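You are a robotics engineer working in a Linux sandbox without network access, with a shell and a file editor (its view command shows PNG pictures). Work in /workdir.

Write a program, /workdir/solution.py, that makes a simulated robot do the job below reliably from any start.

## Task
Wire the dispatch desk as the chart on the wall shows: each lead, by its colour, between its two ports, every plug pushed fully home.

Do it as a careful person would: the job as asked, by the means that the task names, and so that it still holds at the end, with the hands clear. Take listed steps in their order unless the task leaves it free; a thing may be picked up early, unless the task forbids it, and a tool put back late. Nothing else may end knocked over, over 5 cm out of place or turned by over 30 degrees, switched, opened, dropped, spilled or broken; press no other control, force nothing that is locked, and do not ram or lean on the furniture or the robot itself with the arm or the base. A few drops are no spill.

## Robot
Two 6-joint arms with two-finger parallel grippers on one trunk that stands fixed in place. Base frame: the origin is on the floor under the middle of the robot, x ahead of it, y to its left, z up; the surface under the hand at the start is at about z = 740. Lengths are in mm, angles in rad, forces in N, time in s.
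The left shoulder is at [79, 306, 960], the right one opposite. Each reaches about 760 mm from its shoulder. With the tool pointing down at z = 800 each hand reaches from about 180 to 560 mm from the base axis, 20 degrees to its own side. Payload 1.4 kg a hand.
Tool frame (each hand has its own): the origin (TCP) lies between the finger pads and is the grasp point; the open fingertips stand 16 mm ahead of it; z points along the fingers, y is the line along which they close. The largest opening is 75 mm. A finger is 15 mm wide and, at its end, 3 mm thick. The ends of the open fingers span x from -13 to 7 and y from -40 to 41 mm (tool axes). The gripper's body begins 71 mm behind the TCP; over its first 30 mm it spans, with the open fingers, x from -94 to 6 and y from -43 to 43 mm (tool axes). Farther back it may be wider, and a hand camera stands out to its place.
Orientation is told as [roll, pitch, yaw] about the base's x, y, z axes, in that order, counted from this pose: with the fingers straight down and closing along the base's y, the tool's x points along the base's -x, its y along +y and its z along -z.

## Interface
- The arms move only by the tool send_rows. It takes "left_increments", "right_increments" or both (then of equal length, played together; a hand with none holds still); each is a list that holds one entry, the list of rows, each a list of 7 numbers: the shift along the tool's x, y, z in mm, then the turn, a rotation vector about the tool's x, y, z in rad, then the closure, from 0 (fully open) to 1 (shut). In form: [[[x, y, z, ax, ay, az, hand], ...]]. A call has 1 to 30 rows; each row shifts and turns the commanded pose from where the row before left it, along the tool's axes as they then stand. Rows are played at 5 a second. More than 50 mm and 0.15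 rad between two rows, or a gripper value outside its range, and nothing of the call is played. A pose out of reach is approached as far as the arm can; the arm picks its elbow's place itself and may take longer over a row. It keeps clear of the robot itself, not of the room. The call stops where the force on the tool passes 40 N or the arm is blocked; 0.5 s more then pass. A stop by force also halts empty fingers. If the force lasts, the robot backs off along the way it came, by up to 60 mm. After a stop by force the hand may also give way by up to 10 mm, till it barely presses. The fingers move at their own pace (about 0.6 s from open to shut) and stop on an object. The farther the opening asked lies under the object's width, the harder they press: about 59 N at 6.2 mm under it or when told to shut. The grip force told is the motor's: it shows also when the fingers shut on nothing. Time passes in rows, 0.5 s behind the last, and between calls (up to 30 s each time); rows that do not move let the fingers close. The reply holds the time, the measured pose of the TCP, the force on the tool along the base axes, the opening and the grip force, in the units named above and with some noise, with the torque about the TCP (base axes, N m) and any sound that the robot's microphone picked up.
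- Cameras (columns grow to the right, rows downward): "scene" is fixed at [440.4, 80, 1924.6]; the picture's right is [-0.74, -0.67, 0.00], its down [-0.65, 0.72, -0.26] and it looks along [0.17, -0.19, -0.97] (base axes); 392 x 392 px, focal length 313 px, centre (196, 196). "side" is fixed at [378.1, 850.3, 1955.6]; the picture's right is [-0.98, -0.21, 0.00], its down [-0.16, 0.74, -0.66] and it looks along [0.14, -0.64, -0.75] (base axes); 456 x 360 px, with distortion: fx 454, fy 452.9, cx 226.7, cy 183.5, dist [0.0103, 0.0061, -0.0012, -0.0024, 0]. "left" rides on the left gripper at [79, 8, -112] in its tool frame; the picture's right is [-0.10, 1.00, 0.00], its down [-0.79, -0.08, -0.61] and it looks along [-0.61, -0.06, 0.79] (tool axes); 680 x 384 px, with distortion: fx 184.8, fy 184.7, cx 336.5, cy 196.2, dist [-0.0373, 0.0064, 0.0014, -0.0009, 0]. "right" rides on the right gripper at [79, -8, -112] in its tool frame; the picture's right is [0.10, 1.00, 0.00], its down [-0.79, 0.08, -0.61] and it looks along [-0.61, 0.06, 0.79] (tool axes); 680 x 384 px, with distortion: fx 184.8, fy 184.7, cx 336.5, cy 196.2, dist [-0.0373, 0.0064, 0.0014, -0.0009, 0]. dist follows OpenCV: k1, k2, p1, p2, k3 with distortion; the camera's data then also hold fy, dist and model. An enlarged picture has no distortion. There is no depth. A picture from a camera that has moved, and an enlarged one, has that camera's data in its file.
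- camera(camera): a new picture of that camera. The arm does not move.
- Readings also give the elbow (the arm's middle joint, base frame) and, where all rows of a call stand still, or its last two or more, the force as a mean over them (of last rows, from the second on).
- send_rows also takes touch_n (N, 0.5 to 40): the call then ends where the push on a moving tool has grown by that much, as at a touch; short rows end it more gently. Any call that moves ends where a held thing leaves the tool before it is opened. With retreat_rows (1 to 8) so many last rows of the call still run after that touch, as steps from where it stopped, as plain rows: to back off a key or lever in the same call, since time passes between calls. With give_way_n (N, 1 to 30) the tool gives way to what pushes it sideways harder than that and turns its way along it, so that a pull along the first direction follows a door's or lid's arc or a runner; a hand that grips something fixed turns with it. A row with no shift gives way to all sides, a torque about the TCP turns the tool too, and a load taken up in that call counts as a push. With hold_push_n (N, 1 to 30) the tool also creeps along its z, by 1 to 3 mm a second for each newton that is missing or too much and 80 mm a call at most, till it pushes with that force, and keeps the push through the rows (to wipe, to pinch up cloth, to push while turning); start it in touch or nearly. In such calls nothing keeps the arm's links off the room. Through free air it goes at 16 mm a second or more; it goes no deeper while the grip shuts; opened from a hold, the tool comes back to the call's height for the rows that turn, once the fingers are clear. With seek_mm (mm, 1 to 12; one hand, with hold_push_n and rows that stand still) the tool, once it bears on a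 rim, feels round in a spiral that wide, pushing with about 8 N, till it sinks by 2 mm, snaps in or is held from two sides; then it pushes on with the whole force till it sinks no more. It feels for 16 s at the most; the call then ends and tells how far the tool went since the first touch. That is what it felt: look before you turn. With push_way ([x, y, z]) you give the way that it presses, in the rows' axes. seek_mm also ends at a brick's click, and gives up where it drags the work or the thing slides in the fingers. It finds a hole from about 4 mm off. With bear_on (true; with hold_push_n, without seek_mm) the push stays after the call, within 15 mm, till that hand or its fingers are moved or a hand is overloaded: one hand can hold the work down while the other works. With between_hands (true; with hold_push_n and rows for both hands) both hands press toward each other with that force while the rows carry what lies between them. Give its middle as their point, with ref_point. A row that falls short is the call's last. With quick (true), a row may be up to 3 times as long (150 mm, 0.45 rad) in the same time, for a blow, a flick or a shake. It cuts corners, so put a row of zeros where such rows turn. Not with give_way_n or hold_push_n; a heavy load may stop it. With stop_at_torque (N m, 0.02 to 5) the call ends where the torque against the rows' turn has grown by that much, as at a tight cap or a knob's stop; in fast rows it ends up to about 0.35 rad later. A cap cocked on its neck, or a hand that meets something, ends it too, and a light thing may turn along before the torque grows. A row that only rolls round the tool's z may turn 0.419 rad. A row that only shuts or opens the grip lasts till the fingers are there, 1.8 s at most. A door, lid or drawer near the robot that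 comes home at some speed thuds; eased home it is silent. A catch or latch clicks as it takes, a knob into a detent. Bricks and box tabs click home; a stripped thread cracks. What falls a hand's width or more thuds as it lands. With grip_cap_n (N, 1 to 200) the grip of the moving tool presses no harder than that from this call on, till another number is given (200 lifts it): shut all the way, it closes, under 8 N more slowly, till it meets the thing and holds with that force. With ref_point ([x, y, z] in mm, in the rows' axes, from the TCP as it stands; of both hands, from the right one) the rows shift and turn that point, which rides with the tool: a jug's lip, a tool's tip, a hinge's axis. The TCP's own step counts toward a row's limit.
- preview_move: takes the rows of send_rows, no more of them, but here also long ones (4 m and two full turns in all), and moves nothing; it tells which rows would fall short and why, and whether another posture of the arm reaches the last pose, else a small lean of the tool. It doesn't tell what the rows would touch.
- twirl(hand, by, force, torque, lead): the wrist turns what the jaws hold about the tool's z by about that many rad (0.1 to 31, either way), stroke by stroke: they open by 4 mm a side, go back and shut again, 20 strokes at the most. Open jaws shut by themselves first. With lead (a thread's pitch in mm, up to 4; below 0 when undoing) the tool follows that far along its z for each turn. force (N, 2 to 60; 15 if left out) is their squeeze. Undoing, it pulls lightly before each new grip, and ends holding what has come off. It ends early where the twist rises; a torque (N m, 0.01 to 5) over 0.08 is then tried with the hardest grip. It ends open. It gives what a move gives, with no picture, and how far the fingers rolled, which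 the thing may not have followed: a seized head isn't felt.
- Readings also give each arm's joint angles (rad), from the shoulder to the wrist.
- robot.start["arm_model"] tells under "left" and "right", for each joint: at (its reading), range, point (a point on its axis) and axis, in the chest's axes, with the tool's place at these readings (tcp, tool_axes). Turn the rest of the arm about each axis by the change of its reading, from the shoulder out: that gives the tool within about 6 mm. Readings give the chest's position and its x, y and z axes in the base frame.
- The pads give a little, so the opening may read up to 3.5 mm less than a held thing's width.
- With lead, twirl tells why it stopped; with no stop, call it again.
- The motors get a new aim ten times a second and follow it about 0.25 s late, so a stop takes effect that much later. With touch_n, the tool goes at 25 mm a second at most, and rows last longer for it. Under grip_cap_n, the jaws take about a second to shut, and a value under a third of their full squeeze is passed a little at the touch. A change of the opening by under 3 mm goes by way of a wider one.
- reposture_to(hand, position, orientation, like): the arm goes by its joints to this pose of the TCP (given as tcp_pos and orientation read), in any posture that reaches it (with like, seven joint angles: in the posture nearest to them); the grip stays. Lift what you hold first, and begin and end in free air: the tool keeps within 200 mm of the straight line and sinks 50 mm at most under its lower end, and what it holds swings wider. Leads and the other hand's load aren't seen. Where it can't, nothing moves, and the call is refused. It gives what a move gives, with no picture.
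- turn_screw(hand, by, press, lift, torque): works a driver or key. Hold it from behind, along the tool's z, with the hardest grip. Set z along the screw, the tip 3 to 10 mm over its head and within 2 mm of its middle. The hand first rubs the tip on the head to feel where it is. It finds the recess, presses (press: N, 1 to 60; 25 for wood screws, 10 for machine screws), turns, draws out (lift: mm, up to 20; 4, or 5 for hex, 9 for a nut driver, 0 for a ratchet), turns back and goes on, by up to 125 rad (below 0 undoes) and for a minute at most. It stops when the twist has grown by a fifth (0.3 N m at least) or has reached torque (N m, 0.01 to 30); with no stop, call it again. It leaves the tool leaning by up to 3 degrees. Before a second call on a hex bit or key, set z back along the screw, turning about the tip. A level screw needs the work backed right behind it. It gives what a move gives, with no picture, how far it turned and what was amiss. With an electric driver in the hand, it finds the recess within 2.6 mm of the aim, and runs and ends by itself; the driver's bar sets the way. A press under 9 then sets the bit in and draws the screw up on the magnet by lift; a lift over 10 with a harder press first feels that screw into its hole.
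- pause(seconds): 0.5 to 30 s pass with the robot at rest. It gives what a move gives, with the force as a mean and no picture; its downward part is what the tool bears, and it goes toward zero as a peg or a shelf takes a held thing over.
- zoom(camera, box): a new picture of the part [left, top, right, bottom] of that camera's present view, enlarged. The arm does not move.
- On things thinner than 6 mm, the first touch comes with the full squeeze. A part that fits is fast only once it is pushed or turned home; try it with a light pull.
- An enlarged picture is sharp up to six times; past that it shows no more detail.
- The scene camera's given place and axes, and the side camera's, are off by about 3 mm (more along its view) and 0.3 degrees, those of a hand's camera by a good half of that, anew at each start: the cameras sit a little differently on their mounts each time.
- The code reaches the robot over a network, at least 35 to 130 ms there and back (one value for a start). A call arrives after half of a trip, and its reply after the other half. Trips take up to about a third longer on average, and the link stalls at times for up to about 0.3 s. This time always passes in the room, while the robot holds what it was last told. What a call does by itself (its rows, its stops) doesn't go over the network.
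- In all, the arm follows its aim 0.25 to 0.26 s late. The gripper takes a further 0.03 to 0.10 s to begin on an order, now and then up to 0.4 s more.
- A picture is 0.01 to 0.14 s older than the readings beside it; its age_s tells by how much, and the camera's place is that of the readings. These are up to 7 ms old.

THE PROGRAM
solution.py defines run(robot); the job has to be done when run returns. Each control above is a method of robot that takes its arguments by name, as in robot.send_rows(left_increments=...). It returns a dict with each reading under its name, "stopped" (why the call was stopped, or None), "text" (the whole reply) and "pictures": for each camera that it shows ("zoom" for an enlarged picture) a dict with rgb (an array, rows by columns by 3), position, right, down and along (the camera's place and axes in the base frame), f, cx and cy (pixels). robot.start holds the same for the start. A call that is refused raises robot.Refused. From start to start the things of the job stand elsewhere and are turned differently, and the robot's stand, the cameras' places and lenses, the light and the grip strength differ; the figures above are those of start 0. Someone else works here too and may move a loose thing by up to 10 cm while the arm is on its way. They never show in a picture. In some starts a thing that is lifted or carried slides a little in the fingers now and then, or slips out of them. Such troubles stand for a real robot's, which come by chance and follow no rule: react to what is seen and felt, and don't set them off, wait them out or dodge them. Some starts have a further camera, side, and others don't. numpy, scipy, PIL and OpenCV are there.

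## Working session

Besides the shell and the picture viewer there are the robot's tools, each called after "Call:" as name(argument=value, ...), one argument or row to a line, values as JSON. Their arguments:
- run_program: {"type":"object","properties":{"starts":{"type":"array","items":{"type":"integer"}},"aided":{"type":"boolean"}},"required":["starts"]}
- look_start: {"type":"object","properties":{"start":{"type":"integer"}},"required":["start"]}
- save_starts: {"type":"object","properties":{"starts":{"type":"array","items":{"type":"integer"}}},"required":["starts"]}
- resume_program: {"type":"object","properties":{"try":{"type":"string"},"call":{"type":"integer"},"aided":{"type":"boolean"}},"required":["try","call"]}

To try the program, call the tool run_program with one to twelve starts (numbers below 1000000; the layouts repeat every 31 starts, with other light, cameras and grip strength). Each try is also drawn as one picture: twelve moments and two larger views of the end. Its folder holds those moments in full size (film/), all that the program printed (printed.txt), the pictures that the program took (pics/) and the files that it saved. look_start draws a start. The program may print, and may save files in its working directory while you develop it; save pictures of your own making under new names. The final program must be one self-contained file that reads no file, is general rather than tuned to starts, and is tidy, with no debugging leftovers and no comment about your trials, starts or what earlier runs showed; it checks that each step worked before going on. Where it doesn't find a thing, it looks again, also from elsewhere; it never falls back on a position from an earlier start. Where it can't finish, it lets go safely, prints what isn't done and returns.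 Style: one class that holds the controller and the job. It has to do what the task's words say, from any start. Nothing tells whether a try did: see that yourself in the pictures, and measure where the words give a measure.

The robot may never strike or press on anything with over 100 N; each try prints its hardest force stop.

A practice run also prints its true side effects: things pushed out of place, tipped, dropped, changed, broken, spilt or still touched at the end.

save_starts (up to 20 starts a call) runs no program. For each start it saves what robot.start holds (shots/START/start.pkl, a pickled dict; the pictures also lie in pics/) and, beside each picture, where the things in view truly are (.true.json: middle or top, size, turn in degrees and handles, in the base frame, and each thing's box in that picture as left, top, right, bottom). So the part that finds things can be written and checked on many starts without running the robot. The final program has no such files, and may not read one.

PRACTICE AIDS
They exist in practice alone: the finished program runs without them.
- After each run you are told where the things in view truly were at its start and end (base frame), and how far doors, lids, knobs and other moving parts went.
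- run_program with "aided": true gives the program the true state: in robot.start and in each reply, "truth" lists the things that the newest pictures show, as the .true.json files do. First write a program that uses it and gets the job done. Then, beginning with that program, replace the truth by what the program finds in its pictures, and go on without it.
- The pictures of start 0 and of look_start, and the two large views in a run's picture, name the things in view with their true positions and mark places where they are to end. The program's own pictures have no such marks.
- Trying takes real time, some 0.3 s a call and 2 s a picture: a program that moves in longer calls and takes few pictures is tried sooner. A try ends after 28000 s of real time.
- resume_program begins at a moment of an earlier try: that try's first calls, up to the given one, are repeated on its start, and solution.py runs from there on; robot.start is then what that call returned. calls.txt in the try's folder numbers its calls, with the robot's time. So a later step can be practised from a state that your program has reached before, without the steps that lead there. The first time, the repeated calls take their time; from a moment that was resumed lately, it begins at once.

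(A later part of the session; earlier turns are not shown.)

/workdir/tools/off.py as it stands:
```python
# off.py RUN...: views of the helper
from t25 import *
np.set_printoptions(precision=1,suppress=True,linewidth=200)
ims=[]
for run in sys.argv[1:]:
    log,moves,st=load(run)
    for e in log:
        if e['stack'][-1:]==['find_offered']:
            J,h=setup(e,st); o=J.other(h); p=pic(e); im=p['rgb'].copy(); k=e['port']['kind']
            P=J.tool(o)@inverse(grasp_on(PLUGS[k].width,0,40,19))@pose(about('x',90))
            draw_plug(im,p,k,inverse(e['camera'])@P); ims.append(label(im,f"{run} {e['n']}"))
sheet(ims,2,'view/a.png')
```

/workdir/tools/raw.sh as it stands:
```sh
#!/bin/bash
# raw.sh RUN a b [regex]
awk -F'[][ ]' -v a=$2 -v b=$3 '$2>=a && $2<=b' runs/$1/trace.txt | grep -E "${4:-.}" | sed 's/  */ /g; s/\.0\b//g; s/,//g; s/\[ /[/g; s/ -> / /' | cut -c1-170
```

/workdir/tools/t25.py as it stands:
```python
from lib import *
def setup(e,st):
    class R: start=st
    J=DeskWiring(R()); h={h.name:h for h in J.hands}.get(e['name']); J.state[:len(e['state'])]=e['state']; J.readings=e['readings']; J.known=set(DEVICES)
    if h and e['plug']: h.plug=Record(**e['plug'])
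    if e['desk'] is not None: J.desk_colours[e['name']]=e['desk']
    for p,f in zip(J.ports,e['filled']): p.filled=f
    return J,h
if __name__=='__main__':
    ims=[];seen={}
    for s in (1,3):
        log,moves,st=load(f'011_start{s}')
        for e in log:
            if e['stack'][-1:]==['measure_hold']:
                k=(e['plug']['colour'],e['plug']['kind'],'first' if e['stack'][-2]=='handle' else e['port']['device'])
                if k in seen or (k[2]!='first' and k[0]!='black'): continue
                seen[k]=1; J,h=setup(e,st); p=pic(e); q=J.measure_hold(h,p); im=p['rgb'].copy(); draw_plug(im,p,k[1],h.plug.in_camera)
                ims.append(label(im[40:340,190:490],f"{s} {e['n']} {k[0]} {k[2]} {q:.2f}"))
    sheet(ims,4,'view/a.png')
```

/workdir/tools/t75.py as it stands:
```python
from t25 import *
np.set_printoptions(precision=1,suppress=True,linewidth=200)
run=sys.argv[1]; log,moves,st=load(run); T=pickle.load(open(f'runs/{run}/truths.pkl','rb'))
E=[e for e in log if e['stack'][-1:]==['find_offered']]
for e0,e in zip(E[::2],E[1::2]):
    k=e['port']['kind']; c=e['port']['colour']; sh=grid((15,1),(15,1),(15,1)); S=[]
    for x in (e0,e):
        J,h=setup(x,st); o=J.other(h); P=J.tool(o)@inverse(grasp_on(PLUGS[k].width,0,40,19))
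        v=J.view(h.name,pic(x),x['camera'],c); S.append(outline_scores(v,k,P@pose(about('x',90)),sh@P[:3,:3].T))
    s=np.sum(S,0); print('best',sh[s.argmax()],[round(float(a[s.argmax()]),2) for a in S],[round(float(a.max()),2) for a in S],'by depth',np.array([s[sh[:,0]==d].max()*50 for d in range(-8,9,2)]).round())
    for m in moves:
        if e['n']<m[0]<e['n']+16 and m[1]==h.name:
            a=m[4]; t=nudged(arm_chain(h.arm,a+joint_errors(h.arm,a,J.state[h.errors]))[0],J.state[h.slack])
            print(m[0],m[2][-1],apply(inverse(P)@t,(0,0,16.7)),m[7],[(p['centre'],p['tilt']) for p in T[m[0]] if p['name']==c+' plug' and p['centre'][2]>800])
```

Call:
run_program(
  starts=[13001,14002,15003,16004,17005,18006,19007,20008,21009,22010,23011,24012],
  aided=true,
)

```text
start 13001: the program ran to its end; ended at 1149 s after 899 calls; force stops 0; side effects: none; picture: runs/028_start13001/film.png
truly, at the start (base frame, mm): white lead middle [294.0, -108.0, 743.0]; white plug middle [302.0, 37.0, 745.0], turned -4.0 degrees; white plug middle [285.0, -253.0, 745.0], turned 175.0 degrees; red lead middle [278.0, -12.0, 743.0]; red plug middle [277.0, 164.0, 746.0], turned 1.0 degrees; red plug middle [280.0, -188.0, 746.0], turned 180.0 degrees; yellow lead middle [480.0, -107.0, 744.0]; yellow plug middle [490.0, 40.0, 746.0], turned -2.0 degrees; yellow plug middle [461.0, -253.0, 747.0], turned 171.0 degrees; black lead middle [361.0, 8.0, 743.0]; black plug middle [314.0, 188.0, 746.0], turned 15.0 degrees; black plug middle [407.0, -172.0, 746.0], turned -166.0 degrees; green lead middle [467.0, -95.0, 742.0]; green plug middle [457.0, 154.0, 745.0], turned 2.0 degrees; green plug middle [478.0, -345.0, 745.0], turned -178.0 degrees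; brown order box left inner wall middle [395.0, -380.0, 741.0], turned to -0.0 degrees (shut 90.0, open 0.0)
truly, at the end (base frame, mm): white lead middle [436.0, -166.0, 772.0]; white plug middle [506.0, -115.0, 780.0], turned -90.0 degrees; white plug middle [519.0, -219.0, 780.0], turned -92.0 degrees; red lead middle [422.0, 214.0, 762.0]; red plug middle [523.0, 250.0, 780.0], turned -85.0 degrees; red plug middle [506.0, 170.0, 780.0], turned -89.0 degrees; yellow lead middle [426.0, 47.0, 770.0]; yellow plug middle [508.0, 80.0, 780.0], turned -90.0 degrees; yellow plug middle [508.0, 15.0, 780.0], turned -90.0 degrees; black lead middle [413.0, 52.0, 761.0]; black plug middle [506.0, 125.0, 780.0], turned -90.0 degrees; black plug middle [506.0, -28.0, 780.0], turned -90.0 degrees; green lead middle [431.0, 119.0, 757.0]; green plug middle [515.0, 309.0, 780.0], turned -85.0 degrees; green plug middle [506.0, -71.0, 780.0], turned -90.0 degrees; brown order box left front ear middle [326.0, -443.0, 741.0], turned to -0.0 degrees (shut 90.0, open 0.0)
truly, parts that move: brown order box left inner wall turns from 90 (shut) to 0 (open) degrees: -0 at the start, -0 to -0 on the way, -0 at the end; brown order box left front ear turns from 90 (shut) to 0 (open) degrees: -0 at the start, -0 to -0 on the way, -0 at the end
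Setback: the white plug slipped out of the fingers.

start 14002: the program ran to its end; ended at 1077 s after 839 calls; force stops 0; side effects: none; picture: runs/028_start14002/film.png
truly, at the start (base frame, mm): white lead middle [247.0, -189.0, 744.0]; white plug middle [259.0, -44.0, 745.0], turned -7.0 degrees; white plug middle [240.0, -333.0, 745.0], turned 177.0 degrees; red lead middle [254.0, -146.0, 743.0]; red plug middle [239.0, 28.0, 746.0], turned -1.0 degrees; red plug middle [276.0, -320.0, 746.0], turned -174.0 degrees; yellow lead middle [326.0, -160.0, 743.0]; yellow plug middle [326.0, -13.0, 746.0], turned 0.0 degrees; yellow plug middle [326.0, -307.0, 746.0], turned 180.0 degrees; black lead middle [394.0, -59.0, 743.0]; black plug middle [358.0, 123.0, 746.0], turned 10.0 degrees; black plug middle [448.0, -237.0, 746.0], turned -158.0 degrees; green lead middle [408.0, -138.0, 743.0]; green plug middle [395.0, 111.0, 745.0], turned 3.0 degrees; green plug middle [421.0, -388.0, 745.0], turned -176.0 degrees; brown order box left inner wall middle [345.0, -480.0, 741.0], turned to -0.0 degrees (shut 90.0, open 0.0)
truly, at the end (base frame, mm): white lead middle [379.0, -260.0, 772.0]; white plug middle [456.0, -215.0, 780.0], turned -90.0 degrees; white plug middle [454.0, -315.0, 780.0], turned -90.0 degrees; red lead middle [373.0, 123.0, 761.0]; red plug middle [473.0, 153.0, 780.0], turned -95.0 degrees; red plug middle [456.0, 70.0, 780.0], turned -89.0 degrees; yellow lead middle [376.0, -52.0, 771.0]; yellow plug middle [457.0, -20.0, 780.0], turned -90.0 degrees; yellow plug middle [458.0, -85.0, 780.0], turned -90.0 degrees; black lead middle [364.0, -46.0, 760.0]; black plug middle [456.0, 25.0, 780.0], turned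 -90.0 degrees; black plug middle [456.0, -128.0, 780.0], turned -90.0 degrees; green lead middle [390.0, 24.0, 760.0]; green plug middle [475.0, 213.0, 780.0], turned -94.0 degrees; green plug middle [456.0, -171.0, 780.0], turned -90.0 degrees; brown order box left front ear middle [276.0, -543.0, 741.0], turned to -0.0 degrees (shut 90.0, open 0.0)
truly, parts that move: brown order box left inner wall turns from 90 (shut) to 0 (open) degrees: -0 at the start, -0 to -0 on the way, -0 at the end; brown order box left front ear turns from 90 (shut) to 0 (open) degrees: -0 at the start, -0 to -0 on the way, -0 at the end

start 15003: the program ran to its end; ended at 1165 s after 879 calls; force stops 0; side effects: none; picture: runs/028_start15003/film.png
truly, at the start (base frame, mm): white lead middle [250.0, -107.0, 743.0]; white plug middle [249.0, 39.0, 745.0], turned 0.0 degrees; white plug middle [251.0, -251.0, 745.0], turned -180.0 degrees; red lead middle [293.0, -5.0, 743.0]; red plug middle [286.0, 171.0, 746.0], turned 2.0 degrees; red plug middle [301.0, -181.0, 746.0], turned -178.0 degrees; yellow lead middle [326.0, -110.0, 743.0]; yellow plug middle [326.0, 38.0, 746.0], turned 0.0 degrees; yellow plug middle [326.0, -257.0, 746.0], turned -180.0 degrees; black lead middle [421.0, -156.0, 743.0]; black plug middle [408.0, 29.0, 746.0], turned 4.0 degrees; black plug middle [433.0, -342.0, 746.0], turned -176.0 degrees; green lead middle [377.0, 4.0, 742.0]; green plug middle [347.0, 252.0, 745.0], turned 7.0 degrees; green plug middle [406.0, -244.0, 745.0], turned -173.0 degrees; brown order box left inner wall middle [345.0, -430.0, 741.0], turned to -0.0 degrees (shut 90.0, open 0.0)
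truly, at the end (base frame, mm): white lead middle [379.0, -211.0, 771.0]; white plug middle [456.0, -165.0, 780.0], turned -90.0 degrees; white plug middle [455.0, -265.0, 780.0], turned -90.0 degrees; red lead middle [366.0, 159.0, 762.0]; red plug middle [463.0, 200.0, 779.0], turned -80.0 degrees; red plug middle [456.0, 120.0, 780.0], turned -91.0 degrees; yellow lead middle [379.0, 6.0, 768.0]; yellow plug middle [458.0, 30.0, 780.0], turned -90.0 degrees; yellow plug middle [457.0, -36.0, 780.0], turned -90.0 degrees; black lead middle [364.0, -11.0, 761.0]; black plug middle [456.0, 75.0, 780.0], turned -91.0 degrees; black plug middle [456.0, -78.0, 780.0], turned -89.0 degrees; green lead middle [374.0, 65.0, 755.0]; green plug middle [451.0, 259.0, 780.0], turned -79.0 degrees; green plug middle [456.0, -121.0, 780.0], turned -90.0 degrees; brown order box left front ear middle [276.0, -493.0, 741.0], turned to -0.0 degrees (shut 90.0, open 0.0)
truly, parts that move: brown order box left inner wall turns from 90 (shut) to 0 (open) degrees: -0 at the start, -0 to -0 on the way, -0 at the end; brown order box left front ear turns from 90 (shut) to 0 (open) degrees: -0 at the start, -0 to -0 on the way, -0 at the end

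start 16004: the program ran to its end; ended at 1065 s after 807 calls; force stops 0; side effects: none; picture: runs/028_start16004/film.png
truly, at the start (base frame, mm): white lead middle [238.0, -115.0, 743.0]; white plug middle [244.0, 30.0, 745.0], turned -2.0 degrees; white plug middle [232.0, -260.0, 745.0], turned 178.0 degrees; red lead middle [285.0, -208.0, 743.0]; red plug middle [293.0, -33.0, 746.0], turned -2.0 degrees; red plug middle [279.0, -384.0, 746.0], turned 178.0 degrees; yellow lead middle [322.0, -62.0, 743.0]; yellow plug middle [327.0, 85.0, 746.0], turned -2.0 degrees; yellow plug middle [316.0, -210.0, 746.0], turned 178.0 degrees; black lead middle [386.0, -117.0, 744.0]; black plug middle [411.0, 67.0, 746.0], turned -6.0 degrees; black plug middle [371.0, -302.0, 746.0], turned -179.0 degrees; green lead middle [396.0, -99.0, 742.0]; green plug middle [363.0, 146.0, 745.0], turned 3.0 degrees; green plug middle [438.0, -344.0, 745.0], turned -171.0 degrees; brown order box left inner wall middle [345.0, -480.0, 741.0], turned to -0.0 degrees (shut 90.0, open 0.0)
truly, at the end (base frame, mm): white lead middle [387.0, -265.0, 772.0]; white plug middle [456.0, -214.0, 780.0], turned -90.0 degrees; white plug middle [471.0, -322.0, 780.0], turned -94.0 degrees; red lead middle [361.0, 106.0, 762.0]; red plug middle [454.0, 144.0, 780.0], turned -87.0 degrees; red plug middle [456.0, 70.0, 780.0], turned -90.0 degrees; yellow lead middle [376.0, -53.0, 771.0]; yellow plug middle [458.0, -20.0, 780.0], turned -90.0 degrees; yellow plug middle [458.0, -86.0, 780.0], turned -89.0 degrees; black lead middle [363.0, -49.0, 760.0]; black plug middle [456.0, 25.0, 780.0], turned -90.0 degrees; black plug middle [456.0, -129.0, 780.0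], turned -89.0 degrees; green lead middle [367.0, 14.0, 764.0]; green plug middle [449.0, 204.0, 780.0], turned -86.0 degrees; green plug middle [456.0, -171.0, 780.0], turned -90.0 degrees; brown order box left front ear middle [276.0, -543.0, 741.0], turned to -0.0 degrees (shut 90.0, open 0.0)
truly, parts that move: brown order box left inner wall turns from 90 (shut) to 0 (open) degrees: -0 at the start, -0 to -0 on the way, -0 at the end; brown order box left front ear turns from 90 (shut) to 0 (open) degrees: -0 at the start, -0 to -0 on the way, -0 at the end

start 17005: the program ran to its end; ended at 1063 s after 771 calls; force stops 0; side effects: none; picture: runs/028_start17005/film.png
truly, at the start (base frame, mm): white lead middle [233.0, -15.0, 743.0]; white plug middle [237.0, 130.0, 745.0], turned -2.0 degrees; white plug middle [229.0, -160.0, 745.0], turned 178.0 degrees; red lead middle [287.0, 93.0, 743.0]; red plug middle [292.0, 268.0, 746.0], turned -2.0 degrees; red plug middle [283.0, -83.0, 746.0], turned 178.0 degrees; yellow lead middle [326.0, -10.0, 743.0]; yellow plug middle [326.0, 138.0, 746.0], turned 0.0 degrees; yellow plug middle [326.0, -157.0, 746.0], turned -180.0 degrees; black lead middle [408.0, -7.0, 743.0]; black plug middle [407.0, 178.0, 746.0], turned 0.0 degrees; black plug middle [407.0, -193.0, 746.0], turned -180.0 degrees; green lead middle [364.0, 129.0, 742.0]; green plug middle [350.0, 378.0, 745.0], turned 3.0 degrees; green plug middle [378.0, -121.0, 745.0], turned -177.0 degrees; brown order box left inner wall middle [345.0, -330.0, 741.0], turned to -0.0 degrees (shut 90.0, open 0.0)
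truly, at the end (base frame, mm): white lead middle [386.0, -112.0, 773.0]; white plug middle [456.0, -65.0, 780.0], turned -90.0 degrees; white plug middle [470.0, -165.0, 780.0], turned -92.0 degrees; red lead middle [352.0, 250.0, 762.0]; red plug middle [434.0, 296.0, 779.0], turned -85.0 degrees; red plug middle [456.0, 220.0, 780.0], turned -90.0 degrees; yellow lead middle [376.0, 97.0, 771.0]; yellow plug middle [457.0, 130.0, 780.0], turned -90.0 degrees; yellow plug middle [458.0, 65.0, 780.0], turned -90.0 degrees; black lead middle [365.0, 86.0, 760.0]; black plug middle [456.0, 175.0, 780.0], turned -90.0 degrees; black plug middle [456.0, 22.0, 780.0], turned -88.0 degrees; green lead middle [358.0, 162.0, 762.0]; green plug middle [426.0, 356.0, 780.0], turned -84.0 degrees; green plug middle [456.0, -21.0, 780.0], turned -90.0 degrees; brown order box front wall middle [275.0, -488.0, 741.0], turned to 0.0 degrees (shut 90.0, open 0.0)
truly, parts that move: brown order box left inner wall turns from 90 (shut) to 0 (open) degrees: -0 at the start, -0 to -0 on the way, -0 at the end; brown order box front wall turns from 90 (shut) to 0 (open) degrees: 0 at the start, 0 to 0 on the way, 0 at the end; brown order box left front ear turns from 90 (shut) to 0 (open) degrees: -0 at the start, -0 to -0 on the way, -0 at the end

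start 18006: the program ran to its end; ended at 1845 s after 1207 calls; force stops 0; side effects: none; picture: runs/028_start18006/film.png
truly, at the start (base frame, mm): white lead middle [234.0, -149.0, 743.0]; white plug middle [238.0, -4.0, 745.0], turned -2.0 degrees; white plug middle [229.0, -293.0, 745.0], turned 178.0 degrees; red lead middle [424.0, -198.0, 743.0]; red plug middle [418.0, -23.0, 746.0], turned 2.0 degrees; red plug middle [431.0, -374.0, 746.0], turned -178.0 degrees; yellow lead middle [326.0, -110.0, 743.0]; yellow plug middle [326.0, 37.0, 746.0], turned 0.0 degrees; yellow plug middle [326.0, -257.0, 746.0], turned 180.0 degrees; black lead middle [347.0, -8.0, 743.0]; black plug middle [320.0, 176.0, 746.0], turned 8.0 degrees; black plug middle [372.0, -192.0, 746.0], turned -172.0 degrees; green lead middle [388.0, -111.0, 742.0]; green plug middle [406.0, 138.0, 745.0], turned -4.0 degrees; green plug middle [369.0, -361.0, 745.0], turned 176.0 degrees; brown order box left inner wall middle [345.0, -430.0, 741.0], turned to -0.0 degrees (shut 90.0, open 0.0)
truly, at the end (base frame, mm): white lead middle [387.0, -220.0, 773.0]; white plug middle [456.0, -165.0, 780.0], turned -90.0 degrees; white plug middle [470.0, -272.0, 780.0], turned -89.0 degrees; red lead middle [369.0, 111.0, 762.0]; red plug middle [442.0, 186.0, 779.0], turned -77.0 degrees; red plug middle [456.0, 120.0, 779.0], turned -91.0 degrees; yellow lead middle [376.0, -4.0, 767.0]; yellow plug middle [458.0, 30.0, 780.0], turned -90.0 degrees; yellow plug middle [458.0, -36.0, 780.0], turned -90.0 degrees; black lead middle [364.0, -1.0, 759.0]; black plug middle [456.0, 75.0, 779.0], turned -90.0 degrees; black plug middle [456.0, -79.0, 779.0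], turned -89.0 degrees; green lead middle [353.0, -30.0, 764.0]; green plug middle [362.0, -86.0, 756.0], turned -162.0 degrees; green plug middle [456.0, -122.0, 780.0], turned -90.0 degrees; brown order box left front ear middle [276.0, -493.0, 741.0], turned to -0.0 degrees (shut 90.0, open 0.0)
truly, parts that move: brown order box left inner wall turns from 90 (shut) to 0 (open) degrees: -0 at the start, -0 to -0 on the way, -0 at the end; brown order box left front ear turns from 90 (shut) to 0 (open) degrees: -0 at the start, -0 to -0 on the way, -0 at the end
Setback: something held the left arm back.
Setback: something lies under the fingers.
Setback: something lies under the fingers.
Setback: something lies under the fingers.
Setback: something lies under the fingers.
Setback: the green plug slipped out of the fingers.
Setback: the green plug lies out of the wrist's reach.
Setback: the green plug does not lie as it was seen.
Setback: the green plug does not lie as it was seen.
Setback: the green plug lies out of the wrist's reach.
Setback: the green plug does not lie as it was seen.
Setback: the green plug lies out of the wrist's reach.
Setback: the green plug lies out of the wrist's reach.
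Not done: the green lead has not snapped into the printer's USB port.

start 19007: the program ran to its end; ended at 2050 s after 1414 calls; force stops 0; side effects: none; picture: runs/028_start19007/film.png
truly, at the start (base frame, mm): white lead middle [364.0, -45.0, 744.0]; white plug middle [378.0, 98.0, 745.0], turned -13.0 degrees; white plug middle [390.0, -185.0, 747.0], turned -159.0 degrees; red lead middle [343.0, -202.0, 745.0]; red plug middle [445.0, -72.0, 746.0], turned -56.0 degrees; red plug middle [303.0, -370.0, 746.0], turned 175.0 degrees; yellow lead middle [376.0, -160.0, 743.0]; yellow plug middle [376.0, -13.0, 746.0], turned 0.0 degrees; yellow plug middle [376.0, -307.0, 746.0], turned 180.0 degrees; black lead middle [464.0, -134.0, 743.0]; black plug middle [463.0, 51.0, 746.0], turned 0.0 degrees; black plug middle [462.0, -320.0, 746.0], turned 180.0 degrees; green lead middle [315.0, -48.0, 742.0]; green plug middle [360.0, 197.0, 745.0], turned -8.0 degrees; green plug middle [280.0, -294.0, 745.0], turned -176.0 degrees; brown order box left inner wall middle [395.0, -480.0, 741.0], turned to -0.0 degrees (shut 90.0, open 0.0)
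truly, at the end (base frame, mm): white lead middle [428.0, -263.0, 767.0]; white plug middle [507.0, -232.0, 780.0], turned -84.0 degrees; white plug middle [497.0, -318.0, 780.0], turned -91.0 degrees; red lead middle [411.0, 88.0, 765.0]; red plug middle [497.0, 152.0, 779.0], turned -91.0 degrees; red plug middle [505.0, 70.0, 779.0], turned -89.0 degrees; yellow lead middle [428.0, -79.0, 764.0]; yellow plug middle [508.0, -20.0, 780.0], turned -90.0 degrees; yellow plug middle [495.0, -103.0, 780.0], turned -84.0 degrees; black lead middle [441.0, -93.0, 772.0]; black plug middle [504.0, 25.0, 779.0], turned -90.0 degrees; black plug middle [498.0, -146.0, 780.0], turned -84.0 degrees; green lead middle [433.0, 6.0, 769.0]; green plug middle [496.0, 212.0, 780.0], turned -90.0 degrees; green plug middle [503.0, -189.0, 780.0], turned -84.0 degrees; brown order box left front ear middle [326.0, -543.0, 741.0], turned to -0.0 degrees (shut 90.0, open 0.0)
truly, parts that move: brown order box left inner wall turns from 90 (shut) to 0 (open) degrees: -0 at the start, -0 to -0 on the way, -0 at the end; brown order box left front ear turns from 90 (shut) to 0 (open) degrees: -0 at the start, -0 to -0 on the way, -0 at the end
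Setback: something held the right arm back.
Setback: something held the right arm back.
Setback: something held the right arm back.
Setback: the fingers did not close on the white plug.
Setback: the fingers did not close on the white plug.
Setback: something held the right arm back.
Setback: something held the left arm back.
Setback: the white plug did not go into the computer.

start 20008: the program ran to its end; ended at 1157 s after 857 calls; force stops 0; side effects: none; picture: runs/028_start20008/film.png
truly, at the start (base frame, mm): white lead middle [303.0, 3.0, 743.0]; white plug middle [293.0, 148.0, 745.0], turned 4.0 degrees; white plug middle [314.0, -141.0, 745.0], turned -176.0 degrees; red lead middle [331.0, -35.0, 743.0]; red plug middle [328.0, 141.0, 746.0], turned 1.0 degrees; red plug middle [336.0, -211.0, 746.0], turned -179.0 degrees; yellow lead middle [376.0, -10.0, 743.0]; yellow plug middle [376.0, 138.0, 746.0], turned 0.0 degrees; yellow plug middle [376.0, -157.0, 746.0], turned -180.0 degrees; black lead middle [432.0, -73.0, 744.0]; black plug middle [486.0, 105.0, 746.0], turned -14.0 degrees; black plug middle [395.0, -254.0, 746.0], turned 177.0 degrees; green lead middle [453.0, -60.0, 742.0]; green plug middle [441.0, 187.0, 745.0], turned -2.0 degrees; green plug middle [465.0, -309.0, 745.0], turned -177.0 degrees; brown order box left inner wall middle [395.0, -330.0, 741.0], turned to -0.0 degrees (shut 90.0, open 0.0)
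truly, at the end (base frame, mm): white lead middle [416.0, -109.0, 772.0]; white plug middle [506.0, -64.0, 780.0], turned -90.0 degrees; white plug middle [476.0, -171.0, 780.0], turned -89.0 degrees; red lead middle [410.0, 260.0, 761.0]; red plug middle [500.0, 295.0, 779.0], turned -89.0 degrees; red plug middle [506.0, 220.0, 780.0], turned -90.0 degrees; yellow lead middle [428.0, 107.0, 769.0]; yellow plug middle [507.0, 130.0, 780.0], turned -90.0 degrees; yellow plug middle [508.0, 65.0, 780.0], turned -90.0 degrees; black lead middle [413.0, 89.0, 761.0]; black plug middle [506.0, 175.0, 779.0], turned -89.0 degrees; black plug middle [506.0, 22.0, 780.0], turned -90.0 degrees; green lead middle [417.0, 161.0, 763.0]; green plug middle [498.0, 355.0, 780.0], turned -89.0 degrees; green plug middle [506.0, -21.0, 780.0], turned -90.0 degrees; brown order box front wall middle [325.0, -488.0, 741.0], turned to 0.0 degrees (shut 90.0, open 0.0)
truly, parts that move: brown order box left inner wall turns from 90 (shut) to 0 (open) degrees: -0 at the start, -0 to -0 on the way, -0 at the end; brown order box front wall turns from 90 (shut) to 0 (open) degrees: 0 at the start, 0 to 0 on the way, 0 at the end; brown order box left front ear turns from 90 (shut) to 0 (open) degrees: -0 at the start, -0 to -0 on the way, -0 at the end

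start 21009: the program ran to its end; ended at 1137 s after 855 calls; force stops 0; side effects: none; picture: runs/028_start21009/film.png
truly, at the start (base frame, mm): white lead middle [296.0, -154.0, 744.0]; white plug middle [311.0, -11.0, 746.0], turned -11.0 degrees; white plug middle [302.0, -298.0, 745.0], turned -174.0 degrees; red lead middle [294.0, -46.0, 744.0]; red plug middle [312.0, 128.0, 746.0], turned -8.0 degrees; red plug middle [272.0, -220.0, 746.0], turned 170.0 degrees; yellow lead middle [381.0, -109.0, 744.0]; yellow plug middle [399.0, 37.0, 747.0], turned -11.0 degrees; yellow plug middle [376.0, -256.0, 746.0], turned 180.0 degrees; black lead middle [449.0, -31.0, 743.0]; black plug middle [479.0, 153.0, 746.0], turned -8.0 degrees; black plug middle [411.0, -212.0, 746.0], turned 167.0 degrees; green lead middle [405.0, -106.0, 742.0]; green plug middle [363.0, 139.0, 745.0], turned 10.0 degrees; green plug middle [447.0, -353.0, 745.0], turned -171.0 degrees; brown order box left inner wall middle [395.0, -430.0, 741.0], turned to -0.0 degrees (shut 90.0, open 0.0)
truly, at the end (base frame, mm): white lead middle [433.0, -199.0, 771.0]; white plug middle [506.0, -164.0, 780.0], turned -90.0 degrees; white plug middle [505.0, -265.0, 780.0], turned -90.0 degrees; red lead middle [416.0, 150.0, 763.0]; red plug middle [513.0, 196.0, 780.0], turned -88.0 degrees; red plug middle [506.0, 120.0, 780.0], turned -90.0 degrees; yellow lead middle [426.0, -2.0, 770.0]; yellow plug middle [508.0, 30.0, 780.0], turned -90.0 degrees; yellow plug middle [508.0, -35.0, 780.0], turned -90.0 degrees; black lead middle [414.0, 6.0, 759.0]; black plug middle [506.0, 75.0, 779.0], turned -89.0 degrees; black plug middle [506.0, -78.0, 780.0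], turned -90.0 degrees; green lead middle [424.0, 68.0, 765.0]; green plug middle [509.0, 256.0, 780.0], turned -88.0 degrees; green plug middle [506.0, -121.0, 780.0], turned -90.0 degrees; brown order box left front ear middle [326.0, -493.0, 741.0], turned to -0.0 degrees (shut 90.0, open 0.0)
truly, parts that move: brown order box left inner wall turns from 90 (shut) to 0 (open) degrees: -0 at the start, -0 to -0 on the way, -0 at the end; brown order box left front ear turns from 90 (shut) to 0 (open) degrees: -0 at the start, -0 to -0 on the way, -0 at the end

start 22010: the program ran to its end; ended at 1160 s after 861 calls; force stops 0; side effects: none; picture: runs/028_start22010/film.png
truly, at the start (base frame, mm): white lead middle [298.0, -57.0, 743.0]; white plug middle [285.0, 87.0, 745.0], turned 5.0 degrees; white plug middle [311.0, -201.0, 745.0], turned -175.0 degrees; red lead middle [338.0, -163.0, 743.0]; red plug middle [360.0, 12.0, 746.0], turned -7.0 degrees; red plug middle [317.0, -337.0, 746.0], turned 173.0 degrees; yellow lead middle [463.0, -180.0, 743.0]; yellow plug middle [452.0, -33.0, 746.0], turned 4.0 degrees; yellow plug middle [475.0, -327.0, 746.0], turned -176.0 degrees; black lead middle [371.0, -199.0, 744.0]; black plug middle [284.0, -44.0, 746.0], turned 50.0 degrees; black plug middle [385.0, -379.0, 746.0], turned 177.0 degrees; green lead middle [430.0, -157.0, 742.0]; green plug middle [399.0, 90.0, 745.0], turned 7.0 degrees; green plug middle [460.0, -406.0, 745.0], turned -173.0 degrees; brown order box left inner wall middle [395.0, -480.0, 741.0], turned to -0.0 degrees (shut 90.0, open 0.0)
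truly, at the end (base frame, mm): white lead middle [422.0, -259.0, 774.0]; white plug middle [506.0, -214.0, 780.0], turned -90.0 degrees; white plug middle [489.0, -319.0, 780.0], turned -91.0 degrees; red lead middle [420.0, 107.0, 763.0]; red plug middle [521.0, 145.0, 780.0], turned -80.0 degrees; red plug middle [506.0, 70.0, 780.0], turned -89.0 degrees; yellow lead middle [426.0, -55.0, 768.0]; yellow plug middle [508.0, -20.0, 780.0], turned -90.0 degrees; yellow plug middle [508.0, -86.0, 780.0], turned -90.0 degrees; black lead middle [413.0, -49.0, 760.0]; black plug middle [506.0, 25.0, 780.0], turned -90.0 degrees; black plug middle [506.0, -129.0, 780.0], turned -89.0 degrees; green lead middle [423.0, 13.0, 757.0]; green plug middle [508.0, 204.0, 780.0], turned -79.0 degrees; green plug middle [506.0, -171.0, 780.0], turned -90.0 degrees; brown order box left front ear middle [326.0, -543.0, 741.0], turned to -0.0 degrees (shut 90.0, open 0.0)
truly, parts that move: brown order box left inner wall turns from 90 (shut) to 0 (open) degrees: -0 at the start, -0 to -0 on the way, -0 at the end; brown order box left front ear turns from 90 (shut) to 0 (open) degrees: -0 at the start, -0 to -0 on the way, -0 at the end

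start 23011: the program ran to its end; ended at 1245 s after 930 calls; force stops 0; side effects: none; picture: runs/028_start23011/film.png
truly, at the start (base frame, mm): white lead middle [244.0, 9.0, 743.0]; white plug middle [240.0, 154.0, 745.0], turned 1.0 degrees; white plug middle [247.0, -136.0, 745.0], turned -179.0 degrees; red lead middle [352.0, -159.0, 743.0]; red plug middle [412.0, 6.0, 746.0], turned -20.0 degrees; red plug middle [295.0, -326.0, 746.0], turned 162.0 degrees; yellow lead middle [347.0, -100.0, 745.0]; yellow plug middle [326.0, 45.0, 746.0], turned 1.0 degrees; yellow plug middle [391.0, -241.0, 748.0], turned -158.0 degrees; black lead middle [373.0, -98.0, 744.0]; black plug middle [364.0, 86.0, 746.0], turned 1.0 degrees; black plug middle [366.0, -282.0, 746.0], turned 168.0 degrees; green lead middle [428.0, -36.0, 742.0]; green plug middle [430.0, 213.0, 745.0], turned 0.0 degrees; green plug middle [426.0, -287.0, 745.0], turned 179.0 degrees; postal scale middle [538.0, -269.0, 780.0], turned -92.0 degrees
truly, at the end (base frame, mm): white lead middle [373.0, -207.0, 771.0]; white plug middle [455.0, -164.0, 780.0], turned -89.0 degrees; white plug middle [443.0, -265.0, 780.0], turned -92.0 degrees; red lead middle [423.0, 120.0, 772.0]; red plug middle [469.0, 200.0, 780.0], turned -90.0 degrees; red plug middle [456.0, 120.0, 780.0], turned -92.0 degrees; yellow lead middle [388.0, 25.0, 774.0]; yellow plug middle [457.0, 30.0, 780.0], turned -90.0 degrees; yellow plug middle [458.0, -34.0, 780.0], turned -90.0 degrees; black lead middle [368.0, 17.0, 761.0]; black plug middle [456.0, 75.0, 779.0], turned -89.0 degrees; black plug middle [456.0, -78.0, 780.0], turned -89.0 degrees; green lead middle [390.0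, 65.0, 768.0]; green plug middle [467.0, 260.0, 780.0], turned -90.0 degrees; green plug middle [456.0, -121.0, 780.0], turned -90.0 degrees; brown order box left front ear middle [276.0, -493.0, 741.0], turned to -0.0 degrees (shut 90.0, open 0.0)
truly, parts that move: brown order box left front ear turns from 90 (shut) to 0 (open) degrees: -0 at the start, -0 to -0 on the way, -0 at the end; brown order box left inner wall turns from 90 (shut) to 0 (open) degrees: -0 at the start, -0 to -0 on the way, -0 at the end

start 24012: the program ran to its end; ended at 1129 s after 842 calls; force stops 0; side effects: none; picture: runs/028_start24012/film.png
truly, at the start (base frame, mm): white lead middle [244.0, -50.0, 743.0]; white plug middle [248.0, 96.0, 745.0], turned 0.0 degrees; white plug middle [230.0, -193.0, 745.0], turned 173.0 degrees; red lead middle [284.0, 46.0, 743.0]; red plug middle [269.0, 221.0, 746.0], turned 5.0 degrees; red plug middle [296.0, -129.0, 746.0], turned -176.0 degrees; yellow lead middle [412.0, 27.0, 743.0]; yellow plug middle [417.0, 174.0, 746.0], turned -2.0 degrees; yellow plug middle [407.0, -121.0, 746.0], turned 178.0 degrees; black lead middle [342.0, 13.0, 743.0]; black plug middle [341.0, 199.0, 746.0], turned 0.0 degrees; black plug middle [340.0, -172.0, 746.0], turned 180.0 degrees; green lead middle [371.0, 20.0, 742.0]; green plug middle [353.0, 268.0, 745.0], turned 4.0 degrees; green plug middle [390.0, -230.0, 745.0], turned -176.0 degrees; brown order box front wall middle [275.0, -488.0, 741.0], turned to 0.0 degrees (shut 90.0, open 0.0)
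truly, at the end (base frame, mm): white lead middle [363.0, -105.0, 772.0]; white plug middle [456.0, -64.0, 780.0], turned -90.0 degrees; white plug middle [421.0, -167.0, 780.0], turned -91.0 degrees; red lead middle [353.0, 244.0, 763.0]; red plug middle [437.0, 291.0, 780.0], turned -77.0 degrees; red plug middle [456.0, 220.0, 780.0], turned -90.0 degrees; yellow lead middle [376.0, 96.0, 768.0]; yellow plug middle [457.0, 130.0, 780.0], turned -90.0 degrees; yellow plug middle [458.0, 65.0, 780.0], turned -90.0 degrees; black lead middle [363.0, 101.0, 760.0]; black plug middle [456.0, 175.0, 780.0], turned -89.0 degrees; black plug middle [456.0, 22.0, 780.0], turned -90.0 degrees; green lead middle [350.0, 155.0, 761.0]; green plug middle [421.0, 349.0, 780.0], turned -76.0 degrees; green plug middle [456.0, -21.0, 780.0], turned -90.0 degrees; brown order box front wall middle [275.0, -488.0, 741.0], turned to 0.0 degrees (shut 90.0, open 0.0)
truly, parts that move: brown order box front wall turns from 90 (shut) to 0 (open) degrees: 0 at the start, 0 to 0 on the way, 0 at the end; brown order box left inner wall turns from 90 (shut) to 0 (open) degrees: -0 at the start, -0 to -0 on the way, -0 at the end; brown order box left front ear turns from 90 (shut) to 0 (open) degrees: -0 at the start, -0 to -0 on the way, -0 at the end
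```

```bash
cd /workdir; cp -r src old/src028; python tools/gaps.py 028 | tail -4; python tools/story.py 028_start18006 028_start19007 | cut -c1-330
```

```text
end 13 [(-0.5, 17), (0.5, 6)]
end 9 [(-7.5, 1), (-0.5, 21), (0.5, 1)]
end 9.5 [(-0.25, 33), (0.75, 1), (1.75, 1)]
[('028_start16004', '[238', 'yellow', 'computer', 1.5, -0.5, -0.5), ('028_start18006', '[742', 'green', 'computer', 1.5, 0.5, -0.5), ('028_start19007', '[205', 'black', 'power', 3.75, -0.25, 1.75), ('028_start19007', '[1258', 'white', 'computer', -4.5, -7.5, -7.5), ('028_start20008', '[593', 'red', 'power', 1.75, -0.25, -0.25), ('028_start22010', '[382', 'black', 'power', 1.75, -0.25, -0.25)]
028_start18006
32/103 red printer R 46 0 19 -14 10 90 422 -22 92: h.98 d-1.1 w10.6 m1.4. m1.5. m1.8. OK
76/163 red power L 20 0 23 0 6 CR 161 400 -118 -74: h.99 d-3.3 d-1.1 w10.6 LAY 298 -67 746 -80 0 0 l 179  d-1.5
123/223 red power L 40 0 23 0 6 35 305 -65 -76: h.99 d0 w10.2 m1.5. m1.5. m1.6 OK
165/280 black computer L 40 0 19 0 10 0 375 -191 -82: h.91 d-1.7 w10.2 m1.5. m0.8. m0.8.. m0.8 OK
236/361 tug black 321.5 165.6 74: d-1.2 w1.9 !!something held the left arm back
259/393 black power R 20 0 23 0 6 CR 148 316 138 96: h.79 d-1.3 d0.3 w10.6 LAY 341 121 746 100 0 0 r 112  d2.3
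297/447 black power R 40 0 19 0 10 0 345 121 71: h.77 d-0.9 w10.2 m0.9. m1.2. m1.0.. m1.0 OK
364/525 green printer L 46 0 23 0 10 67 424 172 49: h.99 d21.3 !!something lies under the fingers
375/544 green printer L 46 0 23 0 10 132 424 173 49: h.99 d17.4 !!something lies under the fingers
387/567 green printer L 40 0 19 0 10 183 424 173 49: h.99 d18.6 !!something lies under the fingers
399/590 yellow computer L 40 0 19 0 6 CR 94 328 -256 -90: h.94 d-1.4 d0.8 w13.1 m2.2. m2.1. m2.1. OK
479/680 tug yellow 325.8 75.5 74: d0.1 w1.9
509/718 yellow power R 40 0 19 0 10 0 378 33 58: h.99 d-0.5 w13.1 m1.8. m1.7. m1.9. OK
563/780 white computer R 40 0 19 0 10 2 240 -4 89: h.88 d1.4 w15.7 m1.1. m1.8. m1.9. OK
606/839 white scale R -20 180 14 0 10 185 232 -325 -127: h d0.2 w13 LAY 318 -339 745 -80 0 0 r 106  d-1
630/878 white scale R 40 0 19 0 10 0 315 -345 -79: h.96 d-0.1 w12.6 m1.9. m1.8. m1.9. OK
673/932 green printer L 46 0 23 0 10 237 424 174 50: h.99 d16.6 !!something lies under the fingers
685/953 green computer R 40 0 19 0 10 0 363 -296 -74: h d-0.5 w15.7 m2.1. m1.9. m2.0. m2.0 OK BYHAND
763/1056 tug green 420.8 186.7 74: d-0.3 w2.1
790/1096 green printer L 0 0 23 0 10 124 369 138 77: h.99(p-3 r88) d-1.2 w8.5 LAY 340 190 748 -40 0 52 l 231  d2.4 BYHAND
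858/1184 green printer L 40 0 19 0 10 0 361 235 7: h.96(p-3 r-84) d-1.2 w8.6 FLATft w7 w12.6 w19.4 !!the green plug slipped out of the fin
914/1273 green printer L 40 0 19 0 6 13 352 -92 -108: h.74(p20 r37) h.9(p22 r-52) !!the green plug lies out of the wrist'
924/1294 green printer L 40 0 23 0 10 71 352 -92 -109: h.76(p-19 r51) !!the green plug does not lie as it was
932/1312 green printer L 40 0 19 0 6 160 352 -92 -109: h.64(p-14 r-19) !!the green plug does not lie as it was
966/1415 green printer L 40 0 23 0 10 259 353 -91 -109: h.82(p22 r-52) !!the green plug lies out of the wrist'
975/1433 green printer L 46 0 19 14 6 302 353 -91 -109: h !!the green plug does not lie as it was BYHAND
993/1477 green printer L 20 0 14 0 6 CR 154 362 -101 -128: h.93(p23 r-51) !!the green plug lies out of the wrist' BYHAND
1011/1521 green printer L 20 0 7 0 6 CR 202 362 -101 -128: h.93(p23 r-51) !!the green plug lies out of the wrist' BYHAND
1054/1649 tug green 361.3 -85.8 74: d1.3 w1.9 Tr.-5.5 w10.2 Tr.0. w10.4b.0. w10.6 Ty.0.5 w13.3y.0. w13.1 Tb.? w10.6g.-1. w15.7 Tw.0. w15.8w.0. w12.6
028_start19007
31/102 yellow power R 40 0 19 0 10 0 370 -18 90: h.97 d0.9 w13.1 m1.9. m1.9. m2.1. OK
74/164 yellow computer L 46 0 19 0 10 6 361 -243 -96: h.98 d-1 w13.2 m2.2 LAY 338 -117 746 -80 0 0 l 165  d2
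104/216 yellow computer L 40 0 19 0 10 0 335 -132 -56: h.87 d0.1 w13.5 m1.7. m1.7. m1.9 OK
144/277 black power R 40 0 23 0 10 131 459 48 90: h.77 d-3.5 w10.3 m1.2. m1.2. m1.0.. m1.2 OK
216/365 black computer R -20 0 14 0 10 125 455 -269 -112: h.85(p-0 r19) d-0.6 w10.8 LAY 359 -218 746 -40 0 0 r 143  d1.8
253/413 black computer L 46 0 19 0 10 6 348 -259 -83: h.94 d-0.6 w10.5 m1.5. m0.9. m0.7. OK
322/497 red printer L 40 0 19 0 10 1 424 -59 18: h.99 d-1.2 w10.6 m1.5. m1.6. m1.7.. m1.7. OK
391/577 red power L 20 0 7 0 6 CR 149 316 -110 -102: h.98 d-0.5 d0.9 w10.6 LAY 348 -82 746 -100 0 0 l 98  d0.1
431/633 red power L 40 0 19 0 10 0 346 -81 -84: h.99 d-0.4 w10.5 m1.9. m1.8. m1.8 OK
470/689 white computer R 40 0 19 0 10 0 372 128 90: h.83(p24 r0) h.92 d-0.8 w15.8 m1.6 !!something held the right arm back LAY 370 37 745 80 0 0 r 179  d1.2
519/760 white scale R 20 0 14 0 10 115 415 -222 -88: h.98 d-0.9 w12.9 LAY 392 -252 745 -40 0 0 r 66  d-1.5
557/811 white scale R 40 0 19 0 10 0 392 -258 -74: h.99 d0.2 w12.8 m1.6. m1.6. m1.5. OK
619/884 white computer R 40 0 19 0 6 CR 65 387 -78 116: h.91(p19 r0) h.93(p19 r1) d-0.8 d-1.9 w15.8 m1.4 !!something held the right arm back LAY 359 -116 745 80 0 0 r 94  !!something held the right arm back d4.7
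669/954 white computer R 40 0 19 0 6 29 405 -100 71: h.66 h.83(p21 r8) d-1 w16.1 m0.5 !!something held the right arm back LAY 359 -133 745 60 0 0 r 99  !!something held the right arm back d4.9
708/1010 white computer R 20 0 7 0 6 CR 211 417 -108 57: h.79(p13 r0) d-2.1 d6.8 w0 !!the fingers did not close on the whit
732/1048 white computer R 40 0 7 0 6 CR 263 419 -107 56: h.73 d-1.4 d6.6 w0 !!the fingers did not close on the whit
781/1171 white computer R 0 0 14 0 6 CR 287 415 -102 64: h.62 d-1.9 d0.5 w16 LAY 361 -150 745 60 0 0 r 95  !!something held the right arm back d-0.6
822/1230 white computer L 0 0 7 -14 6 CR 312 418 -107 58: h.77 d-1.9 d2 w15.8 LAY 372 -134 745 60 0 0 l 278  !!something held the left arm back d-0.1
867/1297 tug white 406.4 -111.1 : d-1.2 w1.7
891/1328 green printer L 0 0 14 0 10 115 358 196 81: h.99 d-1.7 w13 LAY 394 172 745 40 0 0 l 60  d-3.1
927/1377 green printer L 40 0 19 0 10 0 389 174 41: h d-1 w12.8 m2.1. m2.1. m2.1.. m2.1 OK
993/1454 green computer R -20 0 14 0 10 125 283 -197 -96: h.99 d0.6 w16 LAY 372 -184 745 -40 0 0 r 108  d-1.7
1032/1503 green computer R 40 0 19 0 10 1 364 -188 -55: h d-0.3 w15.8 m1.8. m1.6. m1.7 OK
1090/1569 white computer R 40 0 19 0 10 0 340 -119 90: h.79 d0.1 w15.7 m1.3. m1.7. m1.6. MISS m1.6. m0.9. m0.9 MISS m0.8. m0.7. m0.8 MISS LAY 361 -151 745 100 0 0 r 74  d6.9 !!the white plug did not go into the co
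1210/1788 white computer R 40 0 19 0 10 0 354 -165 70: h.9 d0.2 w15.8 m1.4. m1.7. m1.7. OK Tg.0. w12.8r.0. w10.5 Tr.0. w10.5b.-0.5 w10.5 Ty.0. w13.2y.0. w13.2 Tb.? w10.6g.-0.5 w15.7 Tw.0.5 w15.8w.0. w12.8
```

```bash
cd /workdir && tools/raw.sh 028_start18006 858 912 | cut -c1-150; python tools/t75.py 028_start18006; python tools/off.py 028_start18006
```

```text
[858 1184] search_by_hand green (usb_c 361 238 6 m0.77)(usb_c 361 235 7 m0.87) cpu 4.1
[858 1184] next_grasp 1 
[858 1184] handle green printer ('left' 40 0 19 0) 10 0 [361. 235.] 7
[860 1189] look_at_lying usb_c 0.96 [364.1 236.1 744.1] [8. -3. -84.] TRUE [356 236 747] yaw 7 tilt 90 
[867 1198] descend -1.2 
[868 1200] grip 0 8.6 z -0.9 [-0.1 -0.1 1.7] 
[869 1201] turn_flat left
[869 1201] meeting_place [340. -175. 850.] [-110. -30. 0.] [array([-0.9 0.3 -0. ]) array([-0.2 -0.5 -0.9])] 
[893 1227] find_offered [4.2 7.5 -0.2] TRUE [344 -160 845] yaw 161 tilt 118 
[897 1233] grip 0 7 z 111.6 [0.1 -0.3 1.3] 
[898 1234] grip 40 40 z 109.8 [0 -0.4 0] 
[900 1237] grip 0 12.6 z 109.9 [0.3 -0.4 1.3] 
[901 1238] grip 32 31.7 z 100.8 [-0.8 0.1 0.2] 
[905 1250] grip 0 19.4 z 101.2 [-0.2 1.5 -0.9] 
[906 1256] grip 24.5 14.4 z 103.4 [0 1 0] 
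[908 1264] SETBACK the green plug slipped out of the fingers
[909 1265] grip 20 20 z 108.4 [-0.7 -0.5 0.2] 
best [-8.  2.  3.] [0.85, 0.67] [0.88, 0.68] by depth [76. 70. 57. 54. 50. 49. 51. 48. 45.]
894 steer [9.7 2.7 5.5] 39.7 [([344.0, -160.0, 845.0], 118)]
895 steer [-4.2  2.1  1.7] 39.7 [([344.0, -160.0, 845.0], 118)]
896 steer [-12.3   2.    3.2] 39.7 [([344.0, -160.0, 845.0], 118)]
897 grip [-12.1   1.7   3. ] 7.0 [([344.0, -160.0, 845.0], 118)]
898 grip [-12.8   1.1   1.3] 40.0 [([344.0, -160.0, 844.0], 118)]
899 steer [-15.4   2.9   3.3] 40.0 [([344.0, -160.0, 844.0], 118)]
900 grip [-15.7   1.4   3. ] 12.6 [([344.0, -160.0, 844.0], 118)]
902 steer [-17.9  -0.5   4.3] 12.6 [([343.0, -157.0, 844.0], 121)]
903 steer [-16.1   0.5   2.5] 12.6 [([342.0, -158.0, 843.0], 121)]
904 steer [-16.2   0.5   2.4] 12.6 [([342.0, -158.0, 843.0], 121)]
906 grip [-15.9   0.7   2.6] 14.4 []
907 let_go [14.5 -2.8 14.7] 6.6 []
908 travel [328.5  -4.7 -37.1] 24.3 []
```

View /workdir/view/a.png

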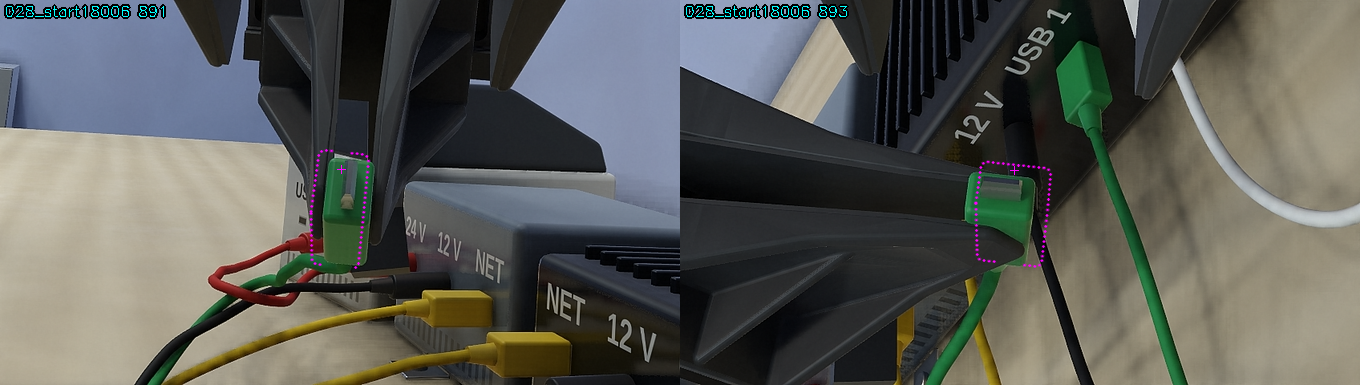

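```bash
cd /workdir && cat tools/maps.py; python tools/maps.py 028_start19007; tools/raw.sh 028_start19007 1290 1345 'tighten|press' | cut -c1-150 | awk 'NR<22' | sed 's/\] \[.*TRUE/] TRUE/'
```

```text
# top views of all surveys of a run: maps.py RUN [first last]
from fake import *
run=sys.argv[1]; log,moves,st=load(run); a,b=(map(int,sys.argv[2:4]) if len(sys.argv)>2 else (0,99999))
sc=[e for e in log if e['name']=='scene']; ims=[]
for k in range(0,len(sc)-2,3):
    e=sc[k]
    if not a<=e['n']<=b: continue
    J,_=setup(e,st); c=J.device('computer')[:2,3]; pts=desk_points(c-(300,330),c+(40,470)); top=np.zeros(pts.shape,np.float32)
    for j in (0,2,1):
        p=pic(sc[k+j]); v=J.view('scene',p,camera_pose(p),'black'); t=seen_at(v,v.balanced,pts); top[t.any(2)]=t[t.any(2)]
    ims.append(label(cv2.resize(np.uint8(np.clip(top*200,0,255)),None,fx=.5,fy=.5,interpolation=cv2.INTER_AREA),str(e['n']+2)))
sheet(ims,4,'view/a.png')
[1291 1890] press F 9 [10. 5.7 -0.6] TRUE [497 152 779] yaw 0 tilt 93 dev [602 182] 0 
[1292 1890] press F 15 [10.3 6.4 -1. ] TRUE [497 152 779] yaw 0 tilt 93 dev [602 182] 0 
[1293 1891] press F 15 [10.2 6.4 -1.4] TRUE [497 152 779] yaw -1 tilt 93 dev [602 182] 0 
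[1294 1892] press F 15 [10.1 6.4 -1.4] TRUE [497 152 779] yaw -1 tilt 93 dev [602 182] 0 
[1295 1893] press F 0 [7.7 3.6 -1.6] TRUE [497 152 779] yaw -1 tilt 93 dev [602 182] 0 
[1297 1896] tighten red power
[1305 1907] press F 9 [12.4 7.7 1.1] TRUE [505 70 779] yaw 2 tilt 93 
[1306 1908] press F 15 [12.8 8.8 -0.5] TRUE [506 70 779] yaw 2 tilt 94 
[1307 1909] press F 15 [13. 9. -0.5] TRUE [506 70 779] yaw 2 tilt 94 
[1308 1910] press F 15 [12.8 9.1 -0.5] TRUE [506 70 778] yaw 2 tilt 94 
[1309 1911] press F 0 [10.5 6.9 0.5] TRUE [505 70 779] yaw 2 tilt 94 
[1311 1914] tighten black power
[1319 1925] press F 9 [9. 7.1 0.7] TRUE [504 24 778] yaw 3 tilt 96 
[1320 1926] press F 15 [9.5 8.9 -2.1] TRUE [504 24 777] yaw 2 tilt 99 
[1321 1927] press F 15 [9.6 9.2 -2.6] TRUE [504 24 777] yaw 1 tilt 99 
[1322 1928] press F 15 [9.7 9.2 -2.5] TRUE [505 24 776] yaw 1 tilt 100 
[1323 1929] press F 0 [7.6 7. -1.8] TRUE [505 25 777] yaw 1 tilt 100 
[1325 1932] tighten yellow power
[1334 1952] press F 9 [17.1 -2.6 -0.2] TRUE [507 -20 780] yaw 0 tilt 90 
[1335 1953] press F 15 [17.6 -3.7 -1.6] TRUE [508 -20 780] yaw 0 tilt 90 
[1336 1954] press F 15 [17.7 -3.9 -1.5] TRUE [508 -20 780] yaw 0 tilt 90 
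```

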